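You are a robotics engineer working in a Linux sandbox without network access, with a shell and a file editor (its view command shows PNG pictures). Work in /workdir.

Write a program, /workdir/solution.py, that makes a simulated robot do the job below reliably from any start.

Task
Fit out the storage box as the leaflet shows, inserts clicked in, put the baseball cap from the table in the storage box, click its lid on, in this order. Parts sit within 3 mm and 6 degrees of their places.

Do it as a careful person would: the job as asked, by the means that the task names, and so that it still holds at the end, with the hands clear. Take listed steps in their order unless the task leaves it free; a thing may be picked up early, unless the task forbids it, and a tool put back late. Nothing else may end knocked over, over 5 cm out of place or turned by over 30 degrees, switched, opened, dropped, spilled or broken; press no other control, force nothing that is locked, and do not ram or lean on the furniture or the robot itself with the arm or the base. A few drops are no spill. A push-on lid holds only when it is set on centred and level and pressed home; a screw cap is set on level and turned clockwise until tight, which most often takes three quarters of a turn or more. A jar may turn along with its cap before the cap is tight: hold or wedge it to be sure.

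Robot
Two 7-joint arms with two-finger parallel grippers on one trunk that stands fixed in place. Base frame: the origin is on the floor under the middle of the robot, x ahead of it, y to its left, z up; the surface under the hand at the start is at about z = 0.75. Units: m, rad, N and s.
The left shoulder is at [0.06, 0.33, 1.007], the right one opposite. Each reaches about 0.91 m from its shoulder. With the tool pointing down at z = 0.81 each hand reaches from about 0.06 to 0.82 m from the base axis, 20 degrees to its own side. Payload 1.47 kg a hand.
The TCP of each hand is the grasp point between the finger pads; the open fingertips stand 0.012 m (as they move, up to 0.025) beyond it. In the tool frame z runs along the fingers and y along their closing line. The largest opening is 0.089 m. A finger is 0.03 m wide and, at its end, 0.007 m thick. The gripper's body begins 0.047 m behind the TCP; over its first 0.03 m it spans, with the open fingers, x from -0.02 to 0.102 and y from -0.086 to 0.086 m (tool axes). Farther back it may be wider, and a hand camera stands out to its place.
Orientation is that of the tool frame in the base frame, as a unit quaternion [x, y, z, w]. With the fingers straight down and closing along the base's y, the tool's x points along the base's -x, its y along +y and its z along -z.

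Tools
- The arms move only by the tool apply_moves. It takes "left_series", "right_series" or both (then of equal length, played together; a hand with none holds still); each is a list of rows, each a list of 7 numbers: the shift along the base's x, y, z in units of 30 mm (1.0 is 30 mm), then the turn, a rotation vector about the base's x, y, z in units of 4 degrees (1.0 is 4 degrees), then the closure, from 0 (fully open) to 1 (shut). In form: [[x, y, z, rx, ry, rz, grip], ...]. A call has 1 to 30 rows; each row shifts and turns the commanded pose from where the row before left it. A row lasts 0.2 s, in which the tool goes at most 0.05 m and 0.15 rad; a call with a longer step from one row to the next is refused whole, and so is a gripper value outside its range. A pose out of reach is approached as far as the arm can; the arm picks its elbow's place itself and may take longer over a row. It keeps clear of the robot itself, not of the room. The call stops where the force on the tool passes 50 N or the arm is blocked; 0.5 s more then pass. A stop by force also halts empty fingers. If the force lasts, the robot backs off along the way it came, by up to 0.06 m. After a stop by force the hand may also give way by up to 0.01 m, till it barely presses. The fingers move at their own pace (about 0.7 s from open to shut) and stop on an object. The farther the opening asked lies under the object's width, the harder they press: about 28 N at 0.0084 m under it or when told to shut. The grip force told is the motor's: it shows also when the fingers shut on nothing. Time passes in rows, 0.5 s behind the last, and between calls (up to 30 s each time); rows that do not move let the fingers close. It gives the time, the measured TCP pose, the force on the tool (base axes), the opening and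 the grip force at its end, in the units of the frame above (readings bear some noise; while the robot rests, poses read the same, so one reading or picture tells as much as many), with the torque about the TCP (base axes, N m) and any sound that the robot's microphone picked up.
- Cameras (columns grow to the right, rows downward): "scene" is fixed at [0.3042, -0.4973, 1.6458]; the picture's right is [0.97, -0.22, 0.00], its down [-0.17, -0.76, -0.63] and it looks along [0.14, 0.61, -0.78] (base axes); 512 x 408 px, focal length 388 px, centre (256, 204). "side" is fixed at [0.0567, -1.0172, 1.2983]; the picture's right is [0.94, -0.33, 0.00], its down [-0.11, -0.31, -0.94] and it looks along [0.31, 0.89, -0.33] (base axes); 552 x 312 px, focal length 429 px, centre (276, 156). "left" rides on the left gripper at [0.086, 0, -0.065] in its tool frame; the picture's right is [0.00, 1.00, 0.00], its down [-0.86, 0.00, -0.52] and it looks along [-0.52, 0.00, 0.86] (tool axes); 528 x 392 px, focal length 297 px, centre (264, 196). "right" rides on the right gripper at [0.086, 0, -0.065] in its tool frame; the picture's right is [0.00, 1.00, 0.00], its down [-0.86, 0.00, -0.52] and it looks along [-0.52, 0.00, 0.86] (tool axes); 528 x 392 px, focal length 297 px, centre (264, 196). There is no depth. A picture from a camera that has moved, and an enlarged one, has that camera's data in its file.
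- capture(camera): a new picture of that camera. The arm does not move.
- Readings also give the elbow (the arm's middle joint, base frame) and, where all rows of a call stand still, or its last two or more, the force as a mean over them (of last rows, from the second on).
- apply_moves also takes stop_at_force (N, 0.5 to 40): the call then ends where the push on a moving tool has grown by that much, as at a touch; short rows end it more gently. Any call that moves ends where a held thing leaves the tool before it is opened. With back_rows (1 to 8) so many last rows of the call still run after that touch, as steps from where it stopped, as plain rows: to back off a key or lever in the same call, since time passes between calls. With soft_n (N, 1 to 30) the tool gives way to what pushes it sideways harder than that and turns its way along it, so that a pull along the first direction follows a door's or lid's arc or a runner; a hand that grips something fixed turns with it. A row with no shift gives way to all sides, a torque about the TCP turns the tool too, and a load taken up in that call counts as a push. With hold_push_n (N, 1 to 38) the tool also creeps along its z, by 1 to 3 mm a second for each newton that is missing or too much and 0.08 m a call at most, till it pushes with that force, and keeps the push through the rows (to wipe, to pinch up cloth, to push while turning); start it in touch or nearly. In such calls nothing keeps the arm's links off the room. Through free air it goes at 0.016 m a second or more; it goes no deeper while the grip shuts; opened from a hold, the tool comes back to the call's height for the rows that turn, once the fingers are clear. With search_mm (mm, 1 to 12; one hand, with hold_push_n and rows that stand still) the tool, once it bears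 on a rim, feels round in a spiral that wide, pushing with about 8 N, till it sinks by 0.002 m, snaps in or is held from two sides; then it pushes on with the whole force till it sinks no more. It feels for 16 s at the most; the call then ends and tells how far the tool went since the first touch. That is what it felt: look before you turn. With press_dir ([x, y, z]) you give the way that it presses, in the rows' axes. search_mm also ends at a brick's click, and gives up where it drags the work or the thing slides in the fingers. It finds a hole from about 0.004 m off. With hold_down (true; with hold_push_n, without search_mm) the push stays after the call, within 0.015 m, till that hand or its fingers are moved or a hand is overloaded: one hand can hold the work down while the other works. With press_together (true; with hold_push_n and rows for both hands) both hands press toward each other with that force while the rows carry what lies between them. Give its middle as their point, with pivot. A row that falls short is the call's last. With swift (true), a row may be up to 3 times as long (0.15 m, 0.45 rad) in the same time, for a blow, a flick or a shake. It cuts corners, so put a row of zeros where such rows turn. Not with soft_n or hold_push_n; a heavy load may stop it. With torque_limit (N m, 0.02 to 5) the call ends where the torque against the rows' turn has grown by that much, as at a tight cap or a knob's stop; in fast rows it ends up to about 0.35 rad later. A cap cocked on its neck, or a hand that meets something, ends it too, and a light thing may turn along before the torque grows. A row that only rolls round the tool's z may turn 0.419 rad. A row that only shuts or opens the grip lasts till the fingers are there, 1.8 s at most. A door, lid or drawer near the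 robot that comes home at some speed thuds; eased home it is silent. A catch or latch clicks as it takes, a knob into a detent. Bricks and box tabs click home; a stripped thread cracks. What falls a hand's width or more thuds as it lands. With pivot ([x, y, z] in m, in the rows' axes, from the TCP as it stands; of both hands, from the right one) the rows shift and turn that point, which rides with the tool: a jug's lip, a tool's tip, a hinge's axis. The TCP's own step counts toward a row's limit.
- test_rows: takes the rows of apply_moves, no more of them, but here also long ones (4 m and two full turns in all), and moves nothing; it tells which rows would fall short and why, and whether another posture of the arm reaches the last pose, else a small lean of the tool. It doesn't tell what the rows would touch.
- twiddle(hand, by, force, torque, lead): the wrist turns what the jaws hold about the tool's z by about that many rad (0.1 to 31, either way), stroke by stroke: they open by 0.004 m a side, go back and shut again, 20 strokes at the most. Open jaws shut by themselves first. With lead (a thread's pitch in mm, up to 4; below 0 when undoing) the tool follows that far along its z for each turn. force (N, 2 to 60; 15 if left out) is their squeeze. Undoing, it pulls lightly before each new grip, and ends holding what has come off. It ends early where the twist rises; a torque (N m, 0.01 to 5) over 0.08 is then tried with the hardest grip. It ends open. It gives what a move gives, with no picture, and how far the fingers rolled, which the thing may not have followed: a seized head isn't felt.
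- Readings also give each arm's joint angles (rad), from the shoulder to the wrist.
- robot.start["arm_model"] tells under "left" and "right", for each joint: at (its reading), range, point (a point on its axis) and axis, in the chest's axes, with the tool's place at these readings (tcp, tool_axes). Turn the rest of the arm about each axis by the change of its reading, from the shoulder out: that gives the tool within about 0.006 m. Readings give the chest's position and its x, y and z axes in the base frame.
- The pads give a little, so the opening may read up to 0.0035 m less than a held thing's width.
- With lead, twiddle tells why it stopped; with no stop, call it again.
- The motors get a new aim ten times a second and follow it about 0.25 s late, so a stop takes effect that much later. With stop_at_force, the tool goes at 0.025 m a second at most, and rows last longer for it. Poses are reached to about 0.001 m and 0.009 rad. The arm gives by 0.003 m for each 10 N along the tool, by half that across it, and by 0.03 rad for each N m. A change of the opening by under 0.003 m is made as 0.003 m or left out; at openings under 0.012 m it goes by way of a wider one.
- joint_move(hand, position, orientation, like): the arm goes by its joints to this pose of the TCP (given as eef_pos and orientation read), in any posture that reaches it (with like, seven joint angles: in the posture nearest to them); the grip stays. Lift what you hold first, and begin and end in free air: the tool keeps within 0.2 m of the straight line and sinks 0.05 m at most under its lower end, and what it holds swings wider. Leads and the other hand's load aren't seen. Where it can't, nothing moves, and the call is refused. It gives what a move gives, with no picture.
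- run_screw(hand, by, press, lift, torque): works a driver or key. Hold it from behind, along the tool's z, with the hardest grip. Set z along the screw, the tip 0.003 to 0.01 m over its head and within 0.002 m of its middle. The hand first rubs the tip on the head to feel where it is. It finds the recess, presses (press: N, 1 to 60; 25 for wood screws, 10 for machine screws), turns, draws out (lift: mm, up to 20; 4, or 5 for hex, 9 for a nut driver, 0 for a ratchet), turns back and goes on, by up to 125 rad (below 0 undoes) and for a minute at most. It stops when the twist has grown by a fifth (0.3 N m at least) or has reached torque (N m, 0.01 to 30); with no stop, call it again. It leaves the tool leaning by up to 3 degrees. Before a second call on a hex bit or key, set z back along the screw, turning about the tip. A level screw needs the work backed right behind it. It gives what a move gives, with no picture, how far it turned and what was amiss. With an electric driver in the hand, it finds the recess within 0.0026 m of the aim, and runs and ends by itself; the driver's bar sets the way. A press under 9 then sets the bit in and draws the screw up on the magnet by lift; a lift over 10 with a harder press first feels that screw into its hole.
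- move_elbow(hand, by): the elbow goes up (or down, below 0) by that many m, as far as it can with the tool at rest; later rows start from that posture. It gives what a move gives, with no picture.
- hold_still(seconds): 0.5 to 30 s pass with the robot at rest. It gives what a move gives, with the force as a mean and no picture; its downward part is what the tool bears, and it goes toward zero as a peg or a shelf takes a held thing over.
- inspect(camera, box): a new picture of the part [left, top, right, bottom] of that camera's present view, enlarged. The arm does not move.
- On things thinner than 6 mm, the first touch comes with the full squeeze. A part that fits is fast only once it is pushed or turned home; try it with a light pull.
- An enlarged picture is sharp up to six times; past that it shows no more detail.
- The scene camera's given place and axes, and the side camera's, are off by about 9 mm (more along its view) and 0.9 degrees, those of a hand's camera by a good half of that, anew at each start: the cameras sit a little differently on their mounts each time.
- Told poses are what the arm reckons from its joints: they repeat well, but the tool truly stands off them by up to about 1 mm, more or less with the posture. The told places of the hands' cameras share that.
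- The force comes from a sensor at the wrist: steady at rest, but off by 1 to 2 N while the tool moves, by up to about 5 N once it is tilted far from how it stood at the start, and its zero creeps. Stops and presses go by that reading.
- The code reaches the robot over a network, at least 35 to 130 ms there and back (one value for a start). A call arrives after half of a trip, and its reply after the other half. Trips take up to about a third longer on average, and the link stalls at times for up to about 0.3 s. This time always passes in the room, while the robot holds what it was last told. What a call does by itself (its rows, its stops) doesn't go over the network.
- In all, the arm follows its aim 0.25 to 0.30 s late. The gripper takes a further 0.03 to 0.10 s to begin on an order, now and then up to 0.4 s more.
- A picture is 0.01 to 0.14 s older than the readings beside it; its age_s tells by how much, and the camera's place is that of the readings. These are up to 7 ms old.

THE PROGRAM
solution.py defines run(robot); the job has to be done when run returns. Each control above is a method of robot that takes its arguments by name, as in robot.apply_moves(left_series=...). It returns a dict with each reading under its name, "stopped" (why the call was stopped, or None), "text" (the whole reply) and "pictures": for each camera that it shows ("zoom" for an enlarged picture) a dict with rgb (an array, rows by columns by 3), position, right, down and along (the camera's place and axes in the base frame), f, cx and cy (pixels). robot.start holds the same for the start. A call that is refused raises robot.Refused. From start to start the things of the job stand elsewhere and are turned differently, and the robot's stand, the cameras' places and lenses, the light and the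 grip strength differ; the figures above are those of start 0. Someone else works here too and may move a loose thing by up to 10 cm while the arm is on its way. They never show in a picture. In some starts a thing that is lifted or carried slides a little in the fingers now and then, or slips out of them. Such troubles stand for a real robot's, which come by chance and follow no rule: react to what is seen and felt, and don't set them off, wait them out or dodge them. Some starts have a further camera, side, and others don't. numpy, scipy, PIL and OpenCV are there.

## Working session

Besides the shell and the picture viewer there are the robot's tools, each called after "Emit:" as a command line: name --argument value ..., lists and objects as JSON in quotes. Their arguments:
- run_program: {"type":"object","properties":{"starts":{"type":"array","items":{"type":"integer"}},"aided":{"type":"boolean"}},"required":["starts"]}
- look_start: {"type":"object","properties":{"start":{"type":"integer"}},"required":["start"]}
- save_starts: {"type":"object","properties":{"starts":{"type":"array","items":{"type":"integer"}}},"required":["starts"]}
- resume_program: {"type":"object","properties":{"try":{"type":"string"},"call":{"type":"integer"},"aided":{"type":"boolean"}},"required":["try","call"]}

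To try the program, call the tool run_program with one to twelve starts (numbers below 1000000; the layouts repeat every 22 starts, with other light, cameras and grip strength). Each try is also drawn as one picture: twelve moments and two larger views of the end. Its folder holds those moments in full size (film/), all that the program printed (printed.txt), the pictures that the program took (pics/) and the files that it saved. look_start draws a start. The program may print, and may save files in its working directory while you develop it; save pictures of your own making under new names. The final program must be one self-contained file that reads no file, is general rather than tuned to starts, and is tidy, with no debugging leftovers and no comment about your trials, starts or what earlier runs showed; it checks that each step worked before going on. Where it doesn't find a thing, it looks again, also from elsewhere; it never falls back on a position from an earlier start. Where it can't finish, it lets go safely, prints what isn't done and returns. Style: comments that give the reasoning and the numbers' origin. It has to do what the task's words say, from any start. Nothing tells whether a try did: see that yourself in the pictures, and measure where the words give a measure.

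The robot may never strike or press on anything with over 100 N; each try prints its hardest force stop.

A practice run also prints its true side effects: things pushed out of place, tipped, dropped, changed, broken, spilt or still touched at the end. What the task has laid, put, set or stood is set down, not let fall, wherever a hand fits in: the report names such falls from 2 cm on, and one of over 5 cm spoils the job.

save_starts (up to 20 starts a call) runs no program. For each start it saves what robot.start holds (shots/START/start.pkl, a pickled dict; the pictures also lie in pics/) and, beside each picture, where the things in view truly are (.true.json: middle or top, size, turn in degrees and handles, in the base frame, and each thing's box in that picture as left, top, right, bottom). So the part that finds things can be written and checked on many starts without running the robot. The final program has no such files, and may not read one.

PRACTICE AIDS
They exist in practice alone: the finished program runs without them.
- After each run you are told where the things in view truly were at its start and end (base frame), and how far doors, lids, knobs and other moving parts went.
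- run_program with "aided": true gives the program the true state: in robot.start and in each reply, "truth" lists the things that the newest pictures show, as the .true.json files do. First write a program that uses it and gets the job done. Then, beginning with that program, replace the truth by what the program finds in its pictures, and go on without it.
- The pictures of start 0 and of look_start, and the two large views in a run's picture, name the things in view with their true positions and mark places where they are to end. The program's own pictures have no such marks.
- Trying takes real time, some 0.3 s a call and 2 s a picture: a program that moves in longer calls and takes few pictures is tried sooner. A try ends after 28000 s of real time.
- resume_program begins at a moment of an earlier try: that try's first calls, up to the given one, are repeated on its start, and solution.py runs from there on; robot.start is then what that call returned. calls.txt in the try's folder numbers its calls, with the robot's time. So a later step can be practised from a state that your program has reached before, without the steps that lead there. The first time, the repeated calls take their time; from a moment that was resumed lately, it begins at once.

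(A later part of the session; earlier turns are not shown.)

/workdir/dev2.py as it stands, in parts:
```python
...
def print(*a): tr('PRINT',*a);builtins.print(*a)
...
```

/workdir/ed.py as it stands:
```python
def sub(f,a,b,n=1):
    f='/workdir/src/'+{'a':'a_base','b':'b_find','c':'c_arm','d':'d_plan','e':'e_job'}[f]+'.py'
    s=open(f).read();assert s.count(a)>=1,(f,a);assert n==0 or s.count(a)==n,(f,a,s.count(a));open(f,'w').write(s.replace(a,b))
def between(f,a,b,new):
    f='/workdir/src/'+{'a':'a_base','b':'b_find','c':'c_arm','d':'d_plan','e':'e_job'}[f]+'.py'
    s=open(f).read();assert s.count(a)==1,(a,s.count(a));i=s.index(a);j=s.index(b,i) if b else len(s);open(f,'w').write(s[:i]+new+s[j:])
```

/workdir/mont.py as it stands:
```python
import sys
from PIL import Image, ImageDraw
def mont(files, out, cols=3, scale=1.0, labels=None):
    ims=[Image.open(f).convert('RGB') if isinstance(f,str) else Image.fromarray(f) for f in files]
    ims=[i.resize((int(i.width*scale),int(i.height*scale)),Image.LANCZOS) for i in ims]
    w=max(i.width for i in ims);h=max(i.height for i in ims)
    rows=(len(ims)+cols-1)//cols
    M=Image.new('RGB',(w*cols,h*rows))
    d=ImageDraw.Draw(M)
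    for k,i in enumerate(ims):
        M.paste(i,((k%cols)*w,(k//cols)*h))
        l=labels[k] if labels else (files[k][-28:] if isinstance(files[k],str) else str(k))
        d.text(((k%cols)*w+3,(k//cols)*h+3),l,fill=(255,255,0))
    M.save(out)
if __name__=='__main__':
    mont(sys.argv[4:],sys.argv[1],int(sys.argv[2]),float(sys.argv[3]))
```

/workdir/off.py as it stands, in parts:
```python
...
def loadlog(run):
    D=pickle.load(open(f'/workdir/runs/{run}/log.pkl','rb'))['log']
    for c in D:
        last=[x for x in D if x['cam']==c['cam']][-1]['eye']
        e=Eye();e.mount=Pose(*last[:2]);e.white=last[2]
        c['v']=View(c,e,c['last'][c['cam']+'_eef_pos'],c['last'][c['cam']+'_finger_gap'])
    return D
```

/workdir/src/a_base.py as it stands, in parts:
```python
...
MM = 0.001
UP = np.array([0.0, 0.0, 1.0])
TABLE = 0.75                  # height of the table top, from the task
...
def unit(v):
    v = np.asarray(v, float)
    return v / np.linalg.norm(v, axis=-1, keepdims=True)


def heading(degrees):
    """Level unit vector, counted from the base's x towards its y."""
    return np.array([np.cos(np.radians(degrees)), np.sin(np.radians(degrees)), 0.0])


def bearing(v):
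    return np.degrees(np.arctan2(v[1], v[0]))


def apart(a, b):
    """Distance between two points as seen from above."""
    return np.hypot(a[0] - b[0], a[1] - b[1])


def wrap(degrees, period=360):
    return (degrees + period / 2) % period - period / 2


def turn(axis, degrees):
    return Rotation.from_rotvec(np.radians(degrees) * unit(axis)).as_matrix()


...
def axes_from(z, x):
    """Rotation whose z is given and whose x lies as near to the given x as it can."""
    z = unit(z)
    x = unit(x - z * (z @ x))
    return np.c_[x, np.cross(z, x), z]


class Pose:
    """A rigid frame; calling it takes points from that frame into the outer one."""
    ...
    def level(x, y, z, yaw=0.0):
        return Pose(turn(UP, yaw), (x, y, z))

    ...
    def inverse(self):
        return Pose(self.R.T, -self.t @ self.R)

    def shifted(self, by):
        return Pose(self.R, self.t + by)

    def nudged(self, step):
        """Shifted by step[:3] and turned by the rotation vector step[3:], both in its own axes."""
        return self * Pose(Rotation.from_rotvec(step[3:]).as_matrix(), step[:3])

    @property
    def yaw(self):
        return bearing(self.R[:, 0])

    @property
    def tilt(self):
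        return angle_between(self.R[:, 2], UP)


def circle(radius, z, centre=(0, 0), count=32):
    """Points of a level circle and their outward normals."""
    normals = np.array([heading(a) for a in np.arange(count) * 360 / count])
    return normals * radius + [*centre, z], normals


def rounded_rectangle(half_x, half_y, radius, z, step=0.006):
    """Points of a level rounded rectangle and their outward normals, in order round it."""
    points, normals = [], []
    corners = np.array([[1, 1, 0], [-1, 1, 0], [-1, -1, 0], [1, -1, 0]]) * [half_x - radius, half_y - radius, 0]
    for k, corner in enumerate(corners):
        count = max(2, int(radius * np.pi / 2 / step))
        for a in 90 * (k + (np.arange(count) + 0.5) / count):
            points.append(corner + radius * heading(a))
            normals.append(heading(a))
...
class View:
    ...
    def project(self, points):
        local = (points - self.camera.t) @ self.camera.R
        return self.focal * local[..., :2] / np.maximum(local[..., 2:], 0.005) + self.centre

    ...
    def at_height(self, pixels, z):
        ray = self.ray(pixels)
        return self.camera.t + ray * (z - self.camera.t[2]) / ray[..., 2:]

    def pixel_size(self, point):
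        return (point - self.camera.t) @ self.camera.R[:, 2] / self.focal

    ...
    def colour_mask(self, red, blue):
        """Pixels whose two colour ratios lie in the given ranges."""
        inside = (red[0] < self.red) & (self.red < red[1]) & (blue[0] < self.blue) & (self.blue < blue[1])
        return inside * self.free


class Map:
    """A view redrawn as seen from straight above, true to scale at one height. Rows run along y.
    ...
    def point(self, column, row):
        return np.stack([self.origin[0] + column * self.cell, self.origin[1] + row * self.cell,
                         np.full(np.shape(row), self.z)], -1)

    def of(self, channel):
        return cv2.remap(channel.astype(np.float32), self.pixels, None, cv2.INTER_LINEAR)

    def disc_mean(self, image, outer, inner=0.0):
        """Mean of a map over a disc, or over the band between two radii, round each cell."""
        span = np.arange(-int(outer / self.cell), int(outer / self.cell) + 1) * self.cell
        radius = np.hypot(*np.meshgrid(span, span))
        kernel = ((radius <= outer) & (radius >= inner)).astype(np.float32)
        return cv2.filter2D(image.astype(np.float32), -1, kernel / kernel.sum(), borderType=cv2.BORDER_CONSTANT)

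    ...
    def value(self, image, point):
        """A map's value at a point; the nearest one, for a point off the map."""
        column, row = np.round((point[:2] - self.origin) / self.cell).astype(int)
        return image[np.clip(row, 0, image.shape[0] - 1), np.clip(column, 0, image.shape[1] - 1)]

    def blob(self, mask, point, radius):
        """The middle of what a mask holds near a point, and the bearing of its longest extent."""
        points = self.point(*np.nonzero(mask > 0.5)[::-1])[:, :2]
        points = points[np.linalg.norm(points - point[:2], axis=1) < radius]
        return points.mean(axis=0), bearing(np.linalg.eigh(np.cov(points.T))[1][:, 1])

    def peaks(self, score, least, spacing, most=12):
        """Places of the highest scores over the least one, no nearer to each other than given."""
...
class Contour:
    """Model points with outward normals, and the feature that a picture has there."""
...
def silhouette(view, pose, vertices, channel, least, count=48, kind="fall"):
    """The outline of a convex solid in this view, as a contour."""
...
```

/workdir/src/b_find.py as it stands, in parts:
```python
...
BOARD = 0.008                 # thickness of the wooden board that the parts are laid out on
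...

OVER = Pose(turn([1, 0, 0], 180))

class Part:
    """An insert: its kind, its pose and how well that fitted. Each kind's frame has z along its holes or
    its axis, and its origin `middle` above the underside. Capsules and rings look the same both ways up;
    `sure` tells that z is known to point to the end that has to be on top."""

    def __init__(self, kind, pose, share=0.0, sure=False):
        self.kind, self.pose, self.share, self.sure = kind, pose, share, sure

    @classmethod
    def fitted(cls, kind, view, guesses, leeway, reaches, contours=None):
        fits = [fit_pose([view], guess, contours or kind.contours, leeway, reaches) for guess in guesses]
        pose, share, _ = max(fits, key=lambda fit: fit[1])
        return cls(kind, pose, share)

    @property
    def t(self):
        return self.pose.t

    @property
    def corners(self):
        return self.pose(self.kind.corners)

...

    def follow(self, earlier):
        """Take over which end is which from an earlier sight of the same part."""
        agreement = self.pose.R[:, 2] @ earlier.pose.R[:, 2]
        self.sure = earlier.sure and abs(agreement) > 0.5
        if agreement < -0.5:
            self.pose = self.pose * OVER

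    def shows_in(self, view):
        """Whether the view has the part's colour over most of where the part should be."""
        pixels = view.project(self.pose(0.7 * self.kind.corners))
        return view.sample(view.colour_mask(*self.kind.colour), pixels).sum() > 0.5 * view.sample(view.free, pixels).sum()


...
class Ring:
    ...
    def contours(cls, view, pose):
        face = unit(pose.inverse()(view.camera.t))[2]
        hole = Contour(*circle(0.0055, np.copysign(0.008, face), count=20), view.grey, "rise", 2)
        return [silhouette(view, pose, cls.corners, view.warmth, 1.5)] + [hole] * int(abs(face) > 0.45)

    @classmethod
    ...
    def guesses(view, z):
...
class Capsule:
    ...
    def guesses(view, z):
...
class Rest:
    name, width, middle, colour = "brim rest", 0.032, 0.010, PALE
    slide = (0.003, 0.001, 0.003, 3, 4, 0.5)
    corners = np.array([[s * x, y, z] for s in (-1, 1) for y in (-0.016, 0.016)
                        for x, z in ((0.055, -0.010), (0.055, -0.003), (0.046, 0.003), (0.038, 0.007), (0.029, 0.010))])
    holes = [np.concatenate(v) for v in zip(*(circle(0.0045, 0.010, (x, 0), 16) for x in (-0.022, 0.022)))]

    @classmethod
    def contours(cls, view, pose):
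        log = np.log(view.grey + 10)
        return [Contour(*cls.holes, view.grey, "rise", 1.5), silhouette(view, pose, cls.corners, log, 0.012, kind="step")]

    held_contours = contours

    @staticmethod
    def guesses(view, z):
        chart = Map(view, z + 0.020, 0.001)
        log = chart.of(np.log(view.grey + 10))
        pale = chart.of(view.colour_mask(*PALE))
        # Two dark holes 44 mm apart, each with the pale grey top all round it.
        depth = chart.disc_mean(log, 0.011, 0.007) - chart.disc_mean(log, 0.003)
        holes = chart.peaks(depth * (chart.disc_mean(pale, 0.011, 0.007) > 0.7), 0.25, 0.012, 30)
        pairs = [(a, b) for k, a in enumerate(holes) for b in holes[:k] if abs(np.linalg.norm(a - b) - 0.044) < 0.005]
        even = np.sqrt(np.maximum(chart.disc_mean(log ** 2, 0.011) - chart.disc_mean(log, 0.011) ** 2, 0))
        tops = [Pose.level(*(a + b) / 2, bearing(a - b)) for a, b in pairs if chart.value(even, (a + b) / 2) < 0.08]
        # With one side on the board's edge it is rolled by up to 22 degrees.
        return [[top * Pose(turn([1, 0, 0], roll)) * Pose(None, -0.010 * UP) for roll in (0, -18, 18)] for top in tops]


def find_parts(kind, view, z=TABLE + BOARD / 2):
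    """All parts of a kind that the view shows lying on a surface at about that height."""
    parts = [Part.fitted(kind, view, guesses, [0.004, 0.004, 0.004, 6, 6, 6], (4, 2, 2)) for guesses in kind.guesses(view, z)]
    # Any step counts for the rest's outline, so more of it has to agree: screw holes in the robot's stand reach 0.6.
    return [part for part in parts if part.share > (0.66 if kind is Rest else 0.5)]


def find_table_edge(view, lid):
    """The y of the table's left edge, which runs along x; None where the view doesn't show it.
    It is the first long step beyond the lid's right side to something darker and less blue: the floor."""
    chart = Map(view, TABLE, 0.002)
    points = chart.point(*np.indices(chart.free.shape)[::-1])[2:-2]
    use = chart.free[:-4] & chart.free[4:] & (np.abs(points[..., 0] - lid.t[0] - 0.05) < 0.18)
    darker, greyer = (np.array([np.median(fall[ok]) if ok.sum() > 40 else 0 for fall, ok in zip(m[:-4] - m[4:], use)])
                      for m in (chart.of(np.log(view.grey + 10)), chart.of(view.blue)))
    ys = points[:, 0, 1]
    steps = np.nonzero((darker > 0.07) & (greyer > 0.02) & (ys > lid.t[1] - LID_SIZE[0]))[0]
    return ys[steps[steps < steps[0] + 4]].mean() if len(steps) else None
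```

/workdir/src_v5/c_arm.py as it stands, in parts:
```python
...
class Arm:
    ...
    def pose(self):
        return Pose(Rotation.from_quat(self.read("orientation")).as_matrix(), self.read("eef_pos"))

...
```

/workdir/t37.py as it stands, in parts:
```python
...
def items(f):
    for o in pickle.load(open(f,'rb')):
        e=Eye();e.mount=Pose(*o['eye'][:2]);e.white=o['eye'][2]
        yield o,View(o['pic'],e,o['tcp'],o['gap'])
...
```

View /workdir/v/a.png

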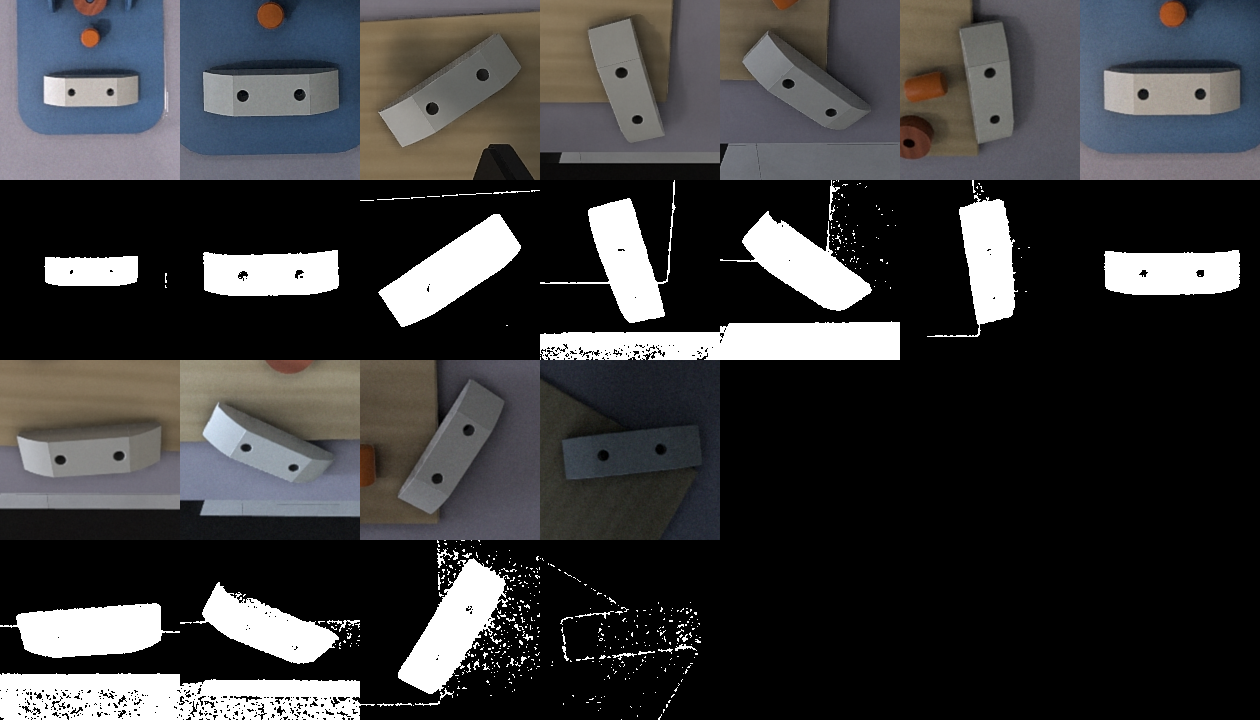

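```bash
cd /workdir && python3 - <<'E'
from ed import *
between('b','''    @property
    def lying(self):''','''    def follow(self''','''    @property
    def lying(self):
        """Whether it is on its side. The flatter a part, the nearer to that it has to be to stay there."""
        if self.kind is Rest:
            return abs(self.pose.R[2, 1]) > 0.8
        return abs(self.pose.R[2, 2]) < {Capsule: 0.7, Ring: 0.5, Support: 0}[self.kind]

    @property
    def upside_down(self):
        return (self.sure or self.kind is Rest) and not self.lying and self.pose.tilt > 90

    @property
    def height(self):
        return self.kind.width if self.lying else 2 * self.kind.middle

    @property
    def yaw(self):
        """The bearing of its length, or of a lying cylinder's axis."""
        if self.kind in (Rest, Support):
            return self.pose.yaw
        return bearing(self.pose.R[:, 2]) if self.lying else 0.0

''')
sub('b','''    holes = [np.concatenate(v) for v in zip(*(circle(0.0045, 0.010, (x, 0), 16) for x in (-0.022, 0.022)))]

    @classmethod
    def contours(cls, view, pose):
        log = np.log(view.grey + 10)
        return [Contour(*cls.holes, view.grey, "rise", 1.5), silhouette(view, pose, cls.corners, log, 0.012, kind="step")]
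''','''
    @classmethod
    def contours(cls, view, pose):
        outline = silhouette(view, pose, cls.corners, np.log(view.grey + 10), 0.012, kind="step")
        return [outline] + holes(view, pose, 0.0045, 0.010, [(-0.022, 0), (0.022, 0)], 1.5)
''')
sub('b','''        face = unit(pose.inverse()(view.camera.t))[2]
        hole = Contour(*circle(0.0055, np.copysign(0.008, face), count=20), view.grey, "rise", 2)
        return [silhouette(view, pose, cls.corners, view.warmth, 1.5)] + [hole] * int(abs(face) > 0.45)
''','''        return [silhouette(view, pose, cls.corners, view.warmth, 1.5)] + holes(view, pose, 0.0055, 0.008, [(0, 0)], 2)
''')
sub('b','''OVER = Pose(''','''def holes(view, pose, radius, z, centres, least):
    """The contours of dark holes through a part with faces at z and -z; none if both are seen too much edge on."""
    face = unit(pose.inverse()(view.camera.t))[2]
    rims = [circle(radius, np.copysign(z, face), centre, round(radius / 0.00028)) for centre in centres]
    return [Contour(*rim, view.grey, "rise", least) for rim in rims if abs(face) > 0.4]


OVER = Pose(''')
between('b','''        pairs = [(a, b) for k, a in enumerate(holes)''','''def find_parts''','''        pairs = [(a, b) for k, a in enumerate(dark) for b in dark[:k] if abs(np.linalg.norm(a - b) - 0.044) < 0.005]
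        even = np.sqrt(np.maximum(chart.disc_mean(log ** 2, 0.011) - chart.disc_mean(log, 0.011) ** 2, 0))
        tops = [Pose.level(*(a + b) / 2, bearing(a - b)) for a, b in pairs if chart.value(even, (a + b) / 2) < 0.08]
        # With one side on the board's edge it is rolled by up to 22 degrees.
        rolled = [Pose(turn([1, 0, 0], roll)) for roll in (0, -18, 18)]
        found = [[top * roll * Pose(None, -0.010 * UP) * over for roll in rolled for over in (Pose(), OVER)] for top in tops]
        # One that has fallen may lie any way. Then it is a pale patch of about its size, with no such holes.
        count, labels, stats, _ = cv2.connectedComponentsWithStats((chart.disc_mean(pale, 0.006) > 0.65).astype(np.uint8))
        for label, (_, _, columns, rows, area) in enumerate(stats):
            if 0.0012 < area * chart.cell ** 2 < 0.006 and 0.075 < np.hypot(columns, rows) * chart.cell < 0.165:
                middle, longest = chart.blob(labels == label)
                if all(apart(top.t, middle) > 0.025 for top in tops):
                    pixel = view.project(np.r_[middle, chart.z])
                    found.append([Pose(turn(UP, longest) @ turn([0, 1, 0], pitch) @ turn([1, 0, 0], roll), view.at_height(pixel, z + up))
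                                  for pitch, up in ((0, 0.014), (0, 0.05), (-25, 0.035), (25, 0.035)) for roll in range(0, 360, 45)])
        return found


''')
sub('b','        holes = chart.peaks(depth','        dark = chart.peaks(depth')
sub('a','''    def blob(self, mask, point, radius):
        """The middle of what a mask holds near a point, and the bearing of its longest extent."""
        points = self.point(*np.nonzero(mask > 0.5)[::-1])[:, :2]
        points = points[np.linalg.norm(points - point[:2], axis=1) < radius]
''','''    def blob(self, mask, near=(0, 0), radius=np.inf):
        """The middle of what a mask holds near a point, and the bearing of its longest extent."""
        points = self.point(*np.nonzero(mask > 0.5)[::-1])[:, :2]
        points = points[np.linalg.norm(points - near[:2], axis=1) < radius]
''')
between('b','''def find_parts''','''def find_table_edge''','''def find_parts(kind, view, z=TABLE + BOARD / 2):
    """All parts of a kind that the view shows lying on a surface at about that height, or propped up on it."""
    parts = [Part.fitted(kind, view, guesses, [0.004, 0.004, 0.004, 6, 6, 6], (4, 2, 2)) for guesses in kind.guesses(view, z)]
    return [part for part in parts if part.convincing(view)]


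''')
sub('b','''    def shows_in(self, view):''','''    def convincing(self, view):
        # Any step counts for the rest's outline, so more of it has to agree: screw holes in the robot's stand
        # reach 0.6. And with a pose to choose freely, a stretch of anything long agrees with two sides.
        if self.kind is Capsule or self.pose.tilt < 25:
            return self.share > (0.66 if self.kind is Rest else 0.5)
        return self.share > 0.75 and self.shows_in(view)

    def shows_in(self, view):''')
E
cat > t41.py <<'E'
# all parts in all logged pictures of some runs: false and missed
from off import *
import sys,collections
K={k.name:k for k in(Rest,Ring,Capsule)};C=collections.Counter()
for run in sys.argv[2:]:
    for n,c in enumerate(loadlog(run)):
        if not c['tag'].endswith(('look_at','survey')) or any(x in c['tag'] for x in('lid',)): continue
        v=c['v'];T=[t for t in c['read']['truth'] if 'centre' in t]
        if 'start40' in run: continue
        for name,k in K.items():
            if k.__name__ not in sys.argv[1]: continue
            t0=time.time();P=find_parts(k,v);C[name+' s']+=time.time()-t0;C[name+' n']+=1
            for p in P:
                m=[t for t in T if t['name']==name and apart(t['centre'],p.t)<.015]
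                if not m: print(run[4:],n,name,'FALSE',p.t,'tilt %.0f share %.2f'%(p.pose.tilt,p.share));continue
                C[name]+=1;d=abs(p.pose.tilt-m[0].get('tilt',0))
                if k is not Capsule and d>14: print(run[4:],n,name,'tilt %.0f true %.0f share %.2f'%(p.pose.tilt,m[0]['tilt'],p.share),p.t,'h%.2f'%v.camera.t[2])
print(C)
E
(timeout 560 python3 t41.py Rest,Ring 040_start{24,26,28,30,31} 037_start0 > v/o1 2>&1 & timeout 560 python3 t41.py Rest,Ring 040_start{32,34,36,38,42,43} > v/o2 2>&1; wait); cat v/o1 v/o2 | cut -c1-150 | head -70
```

```text
start24 2 brim rest FALSE [ 0.27 -0.1   0.81] tilt 39 share 0.92
start24 6 brim rest FALSE [ 0.26 -0.15  0.8 ] tilt 91 share 0.88
start24 12 brim rest tilt 172 true 0 share 0.82 [ 0.33 -0.25  0.76] h1.21
start26 0 brim rest FALSE [ 0.65 -0.01  0.77] tilt 141 share 0.79
start26 1 brim rest FALSE [ 0.39 -0.28  0.79] tilt 81 share 0.91
start26 5 cedar ring tilt 89 true 0 share 0.87 [ 0.5  -0.22  0.77] h1.11
start26 6 brim rest FALSE [ 0.39 -0.28  0.79] tilt 101 share 0.86
start28 0 brim rest FALSE [ 0.21 -0.68  0.79] tilt 63 share 0.83
start28 1 brim rest FALSE [ 0.2  -0.23  0.77] tilt 132 share 0.92
start30 0 brim rest tilt 173 true 0 share 0.82 [ 0.45 -0.42  0.76] h1.17
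start30 17 brim rest tilt 169 true 0 share 0.80 [ 0.48 -0.03  0.76] h1.21
start30 18 brim rest tilt 169 true 0 share 0.82 [ 0.48 -0.03  0.77] h1.17
start31 0 brim rest FALSE [ 0.2  -0.05  0.79] tilt 24 share 0.80
start31 0 cedar ring tilt 2 true 17 share 0.82 [ 0.41 -0.33  0.77] h1.17
start0 6 brim rest tilt 47 true 0 share 0.83 [ 0.4  -0.21  0.77] h1.11
Counter({'brim rest n': 170, 'cedar ring n': 170, 'cedar ring': 138, 'brim rest s': 65.33486032485962, 'brim rest': 47, 'cedar ring s': 8.327870130538
start32 2 brim rest FALSE [0.26 0.1  0.79] tilt 42 share 0.77
start32 6 brim rest tilt 178 true 0 share 0.81 [ 0.31 -0.3   0.76] h1.12
start32 6 brim rest FALSE [0.27 0.05 0.8 ] tilt 129 share 0.95
start34 0 brim rest FALSE [ 0.19 -0.04  0.77] tilt 89 share 1.00
start34 2 brim rest FALSE [ 0.35 -0.33  0.81] tilt 47 share 0.86
start36 1 brim rest FALSE [ 0.25 -0.43  0.79] tilt 90 share 0.78
start36 1 brim rest FALSE [ 0.34 -0.22  0.79] tilt 77 share 0.83
start36 2 brim rest FALSE [ 0.25 -0.12  0.77] tilt 47 share 0.78
start36 3 brim rest FALSE [0.78 0.61 0.8 ] tilt 44 share 0.90
start36 6 brim rest FALSE [0.27 0.06 0.8 ] tilt 130 share 0.83
start36 10 cedar ring tilt 20 true 0 share 0.65 [ 0.48 -0.16  0.77] h1.10
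start36 13 brim rest FALSE [0.25 0.19 0.79] tilt 98 share 0.91
start36 14 brim rest FALSE [0.25 0.1  0.77] tilt 45 share 0.77
start36 16 brim rest FALSE [ 0.28 -0.09  0.81] tilt 131 share 0.92
start38 2 brim rest FALSE [ 0.3  -0.32  0.79] tilt 132 share 0.77
start38 12 brim rest tilt 164 true 9 share 0.84 [ 0.43 -0.24  0.76] h1.20
start38 16 brim rest FALSE [ 0.31 -0.04  0.79] tilt 142 share 0.95
start42 2 brim rest FALSE [0.73 0.26 0.8 ] tilt 44 share 0.86
start42 2 cedar ring tilt 23 true 0 share 0.76 [0.43 0.21 0.77] h1.17
start42 12 brim rest tilt 172 true 0 share 0.81 [ 0.35 -0.22  0.76] h1.20
start42 13 brim rest FALSE [ 0.19 -0.2   0.77] tilt 2 share 0.85
start42 16 brim rest FALSE [0.16 0.05 0.77] tilt 165 share 0.80
start43 2 brim rest FALSE [ 0.29 -0.33  0.77] tilt 87 share 1.00
start43 13 brim rest FALSE [ 0.29 -0.33  0.77] tilt 88 share 1.00
start43 20 brim rest FALSE [ 0.36 -0.26  0.81] tilt 67 share 0.83
start43 24 brim rest FALSE [0.29 0.29 0.77] tilt 88 share 1.00
start43 27 brim rest FALSE [ 0.29 -0.33  0.77] tilt 87 share 1.00
start43 32 brim rest FALSE [ 0.36 -0.27  0.8 ] tilt 124 share 0.83
start43 35 brim rest FALSE [ 0.36 -0.27  0.8 ] tilt 123 share 0.78
start43 37 cedar ring tilt 7 true 21 share 0.85 [ 0.36 -0.12  0.76] h1.16
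start43 43 brim rest FALSE [0.29 0.29 0.77] tilt 88 share 1.00
Counter({'brim rest n': 173, 'cedar ring n': 173, 'cedar ring': 155, 'brim rest s': 91.8669502735138, 'brim rest': 52, 'cedar ring s': 9.1982157230377
```

```bash
cd /workdir && python3 - <<'E'
from ed import *
between('b','''    def convincing(self, view):''','''    def shows_in(self, view):''','''    def overlap(self, view):
        """How well its outline and the patch of its colour in a view cover each other, from 0 to 1."""
        outline = cv2.convexHull(np.round(view.project(self.corners)).astype(np.int32))
        inside = cv2.fillConvexPoly(np.zeros(view.grey.shape, np.uint8), outline, 1)
        patch = view.colour_mask(*self.kind.colour) * cv2.dilate(inside, np.ones((17, 17), np.uint8))
        return (patch * inside).sum() / max(1, np.maximum(patch, inside).sum())

''')
between('b','''        found = []
        for peak in chart.peaks(score, 0.3, 0.028):''','''class Capsule:''','''        return [[Pose.level(*p[:2], z + 0.008)] for p in chart.peaks(score, 0.55, 0.028)]


''')
between('b','''        rolled = [Pose(turn([1, 0, 0], roll))''','''def find_table_edge''','''        # Upside down it shows the same holes, and only a close view tells that its ends are then nearer.
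        return [[top * Pose(turn([1, 0, 0], roll)) * Pose(None, -0.010 * UP) * over for roll in (0, -18, 18)
                 for over in (Pose(), OVER)[:1 + (view.pixel_size(top.t) < MM)]] for top in tops]


def find_parts(kind, view, z=TABLE + BOARD / 2):
    """All parts of a kind that the view shows lying about flat on a surface at about that height."""
    parts = [Part.fitted(kind, view, guesses, [0.004, 0.004, 0.004, 6, 6, 6], (4, 2, 2)) for guesses in kind.guesses(view, z)]
    # Any step counts for the rest's outline, so more of it has to agree: screw holes in the robot's stand reach 0.6.
    return [part for part in parts if part.share > (0.66 if kind is Rest else 0.5)]


def find_fallen(kind, view):
    """Parts of a kind that lie any way, on edge or propped up: patches of its colour that its outline can be fitted to."""
    chart = Map(view, TABLE + 0.02, 0.001)
    patches = chart.disc_mean(chart.of(view.colour_mask(*kind.colour)), 0.005) > 0.6
    count, labels, stats, _ = cv2.connectedComponentsWithStats(patches.astype(np.uint8))
    size, found = np.sort(np.ptp(kind.corners, axis=0)), []
    for label, (_, _, columns, rows, area) in enumerate(stats):
        if 0.5 * size[0] * size[2] < area * chart.cell ** 2 < 2 * size[1] * size[2] and max(columns, rows) * chart.cell < 1.4 * size[2]:
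            middle, longest = chart.blob(labels == label)
            pixel = view.project(np.r_[middle, chart.z])
            # Its longest side lies along the patch, level or slanting, on the floor or up on the support's ribs.
            along = turn(UP, longest) if kind is not Capsule else axes_from(heading(longest), UP)
            guesses = [Pose(turn(heading(longest + 90), pitch) @ turn(heading(longest), roll) @ along, view.at_height(pixel, TABLE + z))
                       for pitch, z in ((0, 0.018), (0, 0.05), (-30, 0.035), (30, 0.035))
                       for roll in {Rest: range(0, 360, 45), Ring: range(-60, 91, 30), Capsule: [0]}[kind]]
            parts = [Part.fitted(kind, view, [guess], [0.004, 0.004, 0.01, 12, 12, 12], (6, 3, 2, 2)) for guess in guesses]
            part = max(parts, key=lambda part: part.share + part.overlap(view))
            if part.share > 0.65 and part.overlap(view) > 0.75 and part.corners[:, 2].min() > TABLE - 0.012:
                found.append(part)
    return found


''')
E
cat > t42.py <<'E'
# find_fallen in all logged look_at pictures
from off import *
import sys,collections
K={k.name:k for k in(Rest,Ring,Capsule)};C=collections.Counter()
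for run in sys.argv[2:]:
    for n,c in enumerate(loadlog(run)):
        if not c['tag'].endswith(('look_at',)) or not any(x in c['tag'] for x in('seek',)): continue
        v=c['v'];T=[t for t in c['read']['truth'] if 'centre' in t]
        for name,k in K.items():
            if k.__name__ not in sys.argv[1]: continue
            if k is Rest:
                for p in find_parts(k,v):
                    if p.pose.tilt>40: print(run[4:],n,'INVERTED',p.share)
                    else: C['upright']+=1
            t0=time.time();P=find_fallen(k,v);C[name+' s']+=time.time()-t0;C[name+' n']+=1
            for p in P:
                m=[t for t in T if t['name']==name and apart(t['centre'],p.t)<.015]
                if not m: print(run[4:],n,name,'FALSE',p.t,'tilt %.0f share %.2f ov %.2f'%(p.pose.tilt,p.share,p.overlap(v)));continue
                C[name]+=1;d=abs(abs(wrap(p.pose.tilt,180 if k is not Rest else 360))-abs(wrap(m[0].get('tilt',0),180)))
                if d>20 or abs(p.t[2]-m[0]['centre'][2])>.01: print(run[4:],n,name,'tilt %.0f true %.0f share %.2f ov %.2f'%(p.pose.tilt,m[0]['tilt'],p.share,p.overlap(v)),(p.t-m[0]['centre'])*1e3,'h%.2f'%v.camera.t[2])
print(C)
E
(timeout 560 python3 t42.py Rest,Ring,Capsule 040_start{24,26,28,30,31} 037_start0 > v/o1 2>&1 & timeout 560 python3 t42.py Rest,Ring,Capsule 040_start{32,34,36,38,42,43} > v/o2 2>&1; wait); cat v/o1 v/o2 | cut -c1-220 | head -70
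```

```text
start24 12 brim rest tilt 172 true 0 share 0.82 ov 0.94 [ -0.35  -1.4  -10.29] h1.21
start26 6 brim rest FALSE [ 0.39 -0.27  0.8 ] tilt 61 share 0.88 ov 0.82
start28 28 brim rest FALSE [0.48 0.16 0.78] tilt 151 share 0.81 ov 0.79
start30 12 drying capsule tilt 112 true 90 share 1.00 ov 0.76 [-0.01  0.13  0.13] h1.00
start30 17 brim rest tilt 167 true 0 share 0.80 ov 0.96 [ 0.21 -0.73 -4.68] h1.21
start30 18 brim rest tilt 168 true 0 share 0.81 ov 0.97 [ 0.18 -0.77 -8.46] h1.17
start30 21 drying capsule FALSE [ 0.39 -0.22  0.79] tilt 134 share 0.96 ov 0.78
start0 11 brim rest FALSE [ 0.29 -0.39  0.79] tilt 125 share 0.71 ov 0.83
Counter({'brim rest n': 98, 'cedar ring n': 98, 'drying capsule n': 98, 'brim rest s': 70.98074460029602, 'cedar ring': 68, 'drying capsule': 60, 'cedar ring s': 38.88996720314026, 'upright': 25, 'brim rest': 25, 'drying
start32 15 brim rest FALSE [ 0.26 -0.05  0.79] tilt 141 share 1.00 ov 0.75
start34 18 brim rest FALSE [ 0.23 -0.52  0.8 ] tilt 155 share 0.92 ov 0.91
start34 30 brim rest FALSE [0.47 0.18 0.77] tilt 103 share 0.73 ov 0.78
start36 6 brim rest FALSE [0.25 0.07 0.79] tilt 40 share 0.72 ov 0.82
start36 6 brim rest FALSE [0.25 0.24 0.79] tilt 129 share 1.00 ov 0.89
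start36 6 drying capsule tilt 68 true 0 share 0.96 ov 0.80 [ 1.36 -4.64 -5.26] h1.10
start36 11 drying capsule tilt 71 true 0 share 0.79 ov 0.84 [ 2.22 -4.07 -5.54] h0.99
start36 12 cedar ring tilt 7 true 0 share 0.87 ov 0.88 [  1.99  -2.42 -10.91] h1.19
start36 13 brim rest FALSE [0.25 0.19 0.79] tilt 101 share 0.86 ov 0.85
start36 13 drying capsule tilt 32 true 0 share 1.00 ov 0.80 [-0.59  1.08  7.5 ] h1.16
start36 14 brim rest FALSE [0.27 0.09 0.81] tilt 9 share 0.81 ov 0.89
start36 14 drying capsule tilt 62 true 0 share 0.94 ov 0.82 [-0.36 -5.19 -5.73] h1.16
start36 22 drying capsule tilt 38 true 0 share 0.83 ov 0.83 [-0.05  0.99  6.17] h0.99
start38 15 brim rest tilt 172 true 9 share 0.86 ov 0.82 [ 1.7   1.35 -4.8 ] h1.17
start38 16 brim rest FALSE [ 0.31 -0.44  0.78] tilt 142 share 0.69 ov 0.84
start38 16 brim rest FALSE [ 0.31 -0.03  0.78] tilt 144 share 0.90 ov 0.81
start38 32 drying capsule tilt 29 true 180 share 0.81 ov 0.82 [-0.51  0.4   6.54] h1.00
start42 6 drying capsule tilt 45 true 0 share 0.96 ov 0.81 [ 1.64 -5.55 -6.69] h1.11
start42 11 drying capsule tilt 109 true 0 share 0.90 ov 0.82 [ 3.67  3.08 -4.54] h1.00
start42 12 brim rest tilt 171 true 0 share 0.81 ov 0.88 [ 1.61 -1.08 -8.42] h1.20
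start42 14 drying capsule tilt 109 true 0 share 0.92 ov 0.79 [ 2.44  1.96 -2.41] h1.00
start42 20 brim rest FALSE [0.45 0.37 0.77] tilt 109 share 0.69 ov 0.79
start43 6 drying capsule tilt 63 true 0 share 0.94 ov 0.81 [-1.34 -4.48 -7.01] h1.12
start43 11 drying capsule tilt 66 true 0 share 0.90 ov 0.83 [ 1.07 -3.81 -6.71] h1.01
start43 13 brim rest FALSE [ 0.31 -0.32  0.78] tilt 114 share 0.94 ov 0.77
start43 15 brim rest FALSE [ 0.35 -0.18  0.79] tilt 150 share 0.80 ov 0.87
start43 15 drying capsule tilt 81 true 0 share 1.00 ov 0.79 [ 2.84 -4.41 -6.43] h1.18
start43 20 brim rest FALSE [ 0.61 -0.71  0.77] tilt 131 share 0.85 ov 0.76
start43 20 brim rest FALSE [ 0.36 -0.26  0.81] tilt 67 share 0.88 ov 0.86
start43 21 brim rest FALSE [0.68 0.26 0.78] tilt 41 share 0.75 ov 0.81
start43 23 brim rest FALSE [0.65 0.27 0.8 ] tilt 152 share 0.74 ov 0.82
start43 24 brim rest FALSE [0.67 0.28 0.8 ] tilt 42 share 0.80 ov 0.83
start43 26 brim rest FALSE [ 0.35 -0.18  0.79] tilt 159 share 0.74 ov 0.86
start43 26 drying capsule tilt 81 true 0 share 1.00 ov 0.78 [ 2.87 -4.49 -6.76] h1.18
start43 27 brim rest FALSE [ 0.31 -0.32  0.79] tilt 66 share 0.95 ov 0.81
start43 32 brim rest FALSE [ 0.61 -0.71  0.77] tilt 58 share 0.77 ov 0.82
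start43 32 brim rest FALSE [ 0.36 -0.26  0.8 ] tilt 113 share 0.74 ov 0.86
start43 35 brim rest FALSE [ 0.36 -0.26  0.81] tilt 67 share 0.82 ov 0.88
start43 40 brim rest FALSE [ 0.35 -0.18  0.79] tilt 150 share 0.78 ov 0.86
start43 40 drying capsule tilt 82 true 0 share 1.00 ov 0.77 [ 2.48 -4.02 -6.44] h1.18
start43 43 brim rest FALSE [0.68 0.26 0.78] tilt 32 share 0.79 ov 0.83
Counter({'brim rest n': 104, 'cedar ring n': 104, 'drying capsule n': 104, 'brim rest s': 98.22234082221985, 'cedar ring': 84, 'cedar ring s': 51.399712800979614, 'drying capsule': 48, 'upright': 31, 'brim rest': 29, 'dr
```

```bash
cd /workdir && python3 - <<'E'
from ed import *
between('b','''def find_fallen''','''def find_table_edge''','''def find_fallen(kind, view):
    """Rings or brim rests that lie any way, on edge or propped up: patches of their colour that their outline fits."""
    chart = Map(view, TABLE + 0.02, 0.001)
    patches = chart.disc_mean(chart.of(view.colour_mask(*kind.colour)), 0.005) > 0.6
    _, labels, stats, _ = cv2.connectedComponentsWithStats(patches.astype(np.uint8))
    size, found = np.sort(np.ptp(kind.corners, axis=0)) / chart.cell, []
    cut = np.unique(labels[chart.disc_mean(chart.free, 0.004) < 0.99])          # by the picture's edge or a finger
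    for label, (_, _, columns, rows, area) in enumerate(stats):
        if label not in cut and 0.5 * size[0] < area / size[2] < 2 * size[1] and max(columns, rows) < 1.4 * size[2]:
            middle, longest = chart.blob(labels == label)
            pixel = view.project(np.r_[middle, chart.z])
            # Its length lies along the patch, level or slanting, on the floor or up on the support's ribs.
            guesses = [Pose(turn(UP, longest) @ turn([0, 1, 0], pitch) @ turn([1, 0, 0], roll), view.at_height(pixel, TABLE + z))
                       for pitch, z in ((0, 0.018), (0, 0.05), (-30, 0.035), (30, 0.035))
                       for roll in (range(0, 360, 45) if kind is Rest else range(-60, 91, 30))]
            parts = [Part.fitted(kind, view, [guess], [0.004, 0.004, 0.01, 12, 12, 12], (6, 3, 2, 2)) for guess in guesses]
            part = max(parts, key=lambda part: part.share + part.overlap(view))
            if part.share > 0.65 and part.overlap(view) > 0.75 and part.corners[:, 2].min() > TABLE - 0.012:
                found.append(part)
    return found


''')
E
(timeout 560 python3 t42.py Rest,Ring 040_start{24,26,28,30,31} 037_start0 > v/o1 2>&1 & timeout 560 python3 t42.py Rest,Ring 040_start{32,34,36,38,42,43} > v/o2 2>&1; wait); cat v/o1 v/o2 | cut -c1-260 | head -70
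```

```text
start24 12 brim rest tilt 172 true 0 share 0.82 ov 0.94 [ -0.35  -1.4  -10.29] h1.21
start30 17 brim rest tilt 167 true 0 share 0.80 ov 0.96 [ 0.21 -0.73 -4.68] h1.21
start30 18 brim rest tilt 168 true 0 share 0.81 ov 0.97 [ 0.18 -0.77 -8.46] h1.17
Counter({'brim rest n': 98, 'cedar ring n': 98, 'cedar ring': 61, 'cedar ring s': 31.55943775177002, 'upright': 25, 'brim rest': 25, 'brim rest s': 20.572474002838135})
start36 12 cedar ring tilt 7 true 0 share 0.87 ov 0.88 [  1.99  -2.42 -10.91] h1.19
start38 15 brim rest tilt 172 true 9 share 0.86 ov 0.82 [ 1.7   1.35 -4.8 ] h1.17
start42 12 brim rest tilt 171 true 0 share 0.81 ov 0.88 [ 1.61 -1.08 -8.42] h1.20
Counter({'brim rest n': 104, 'cedar ring n': 104, 'cedar ring': 77, 'cedar ring s': 44.57578659057617, 'upright': 31, 'brim rest s': 26.818962812423706, 'brim rest': 23})
```

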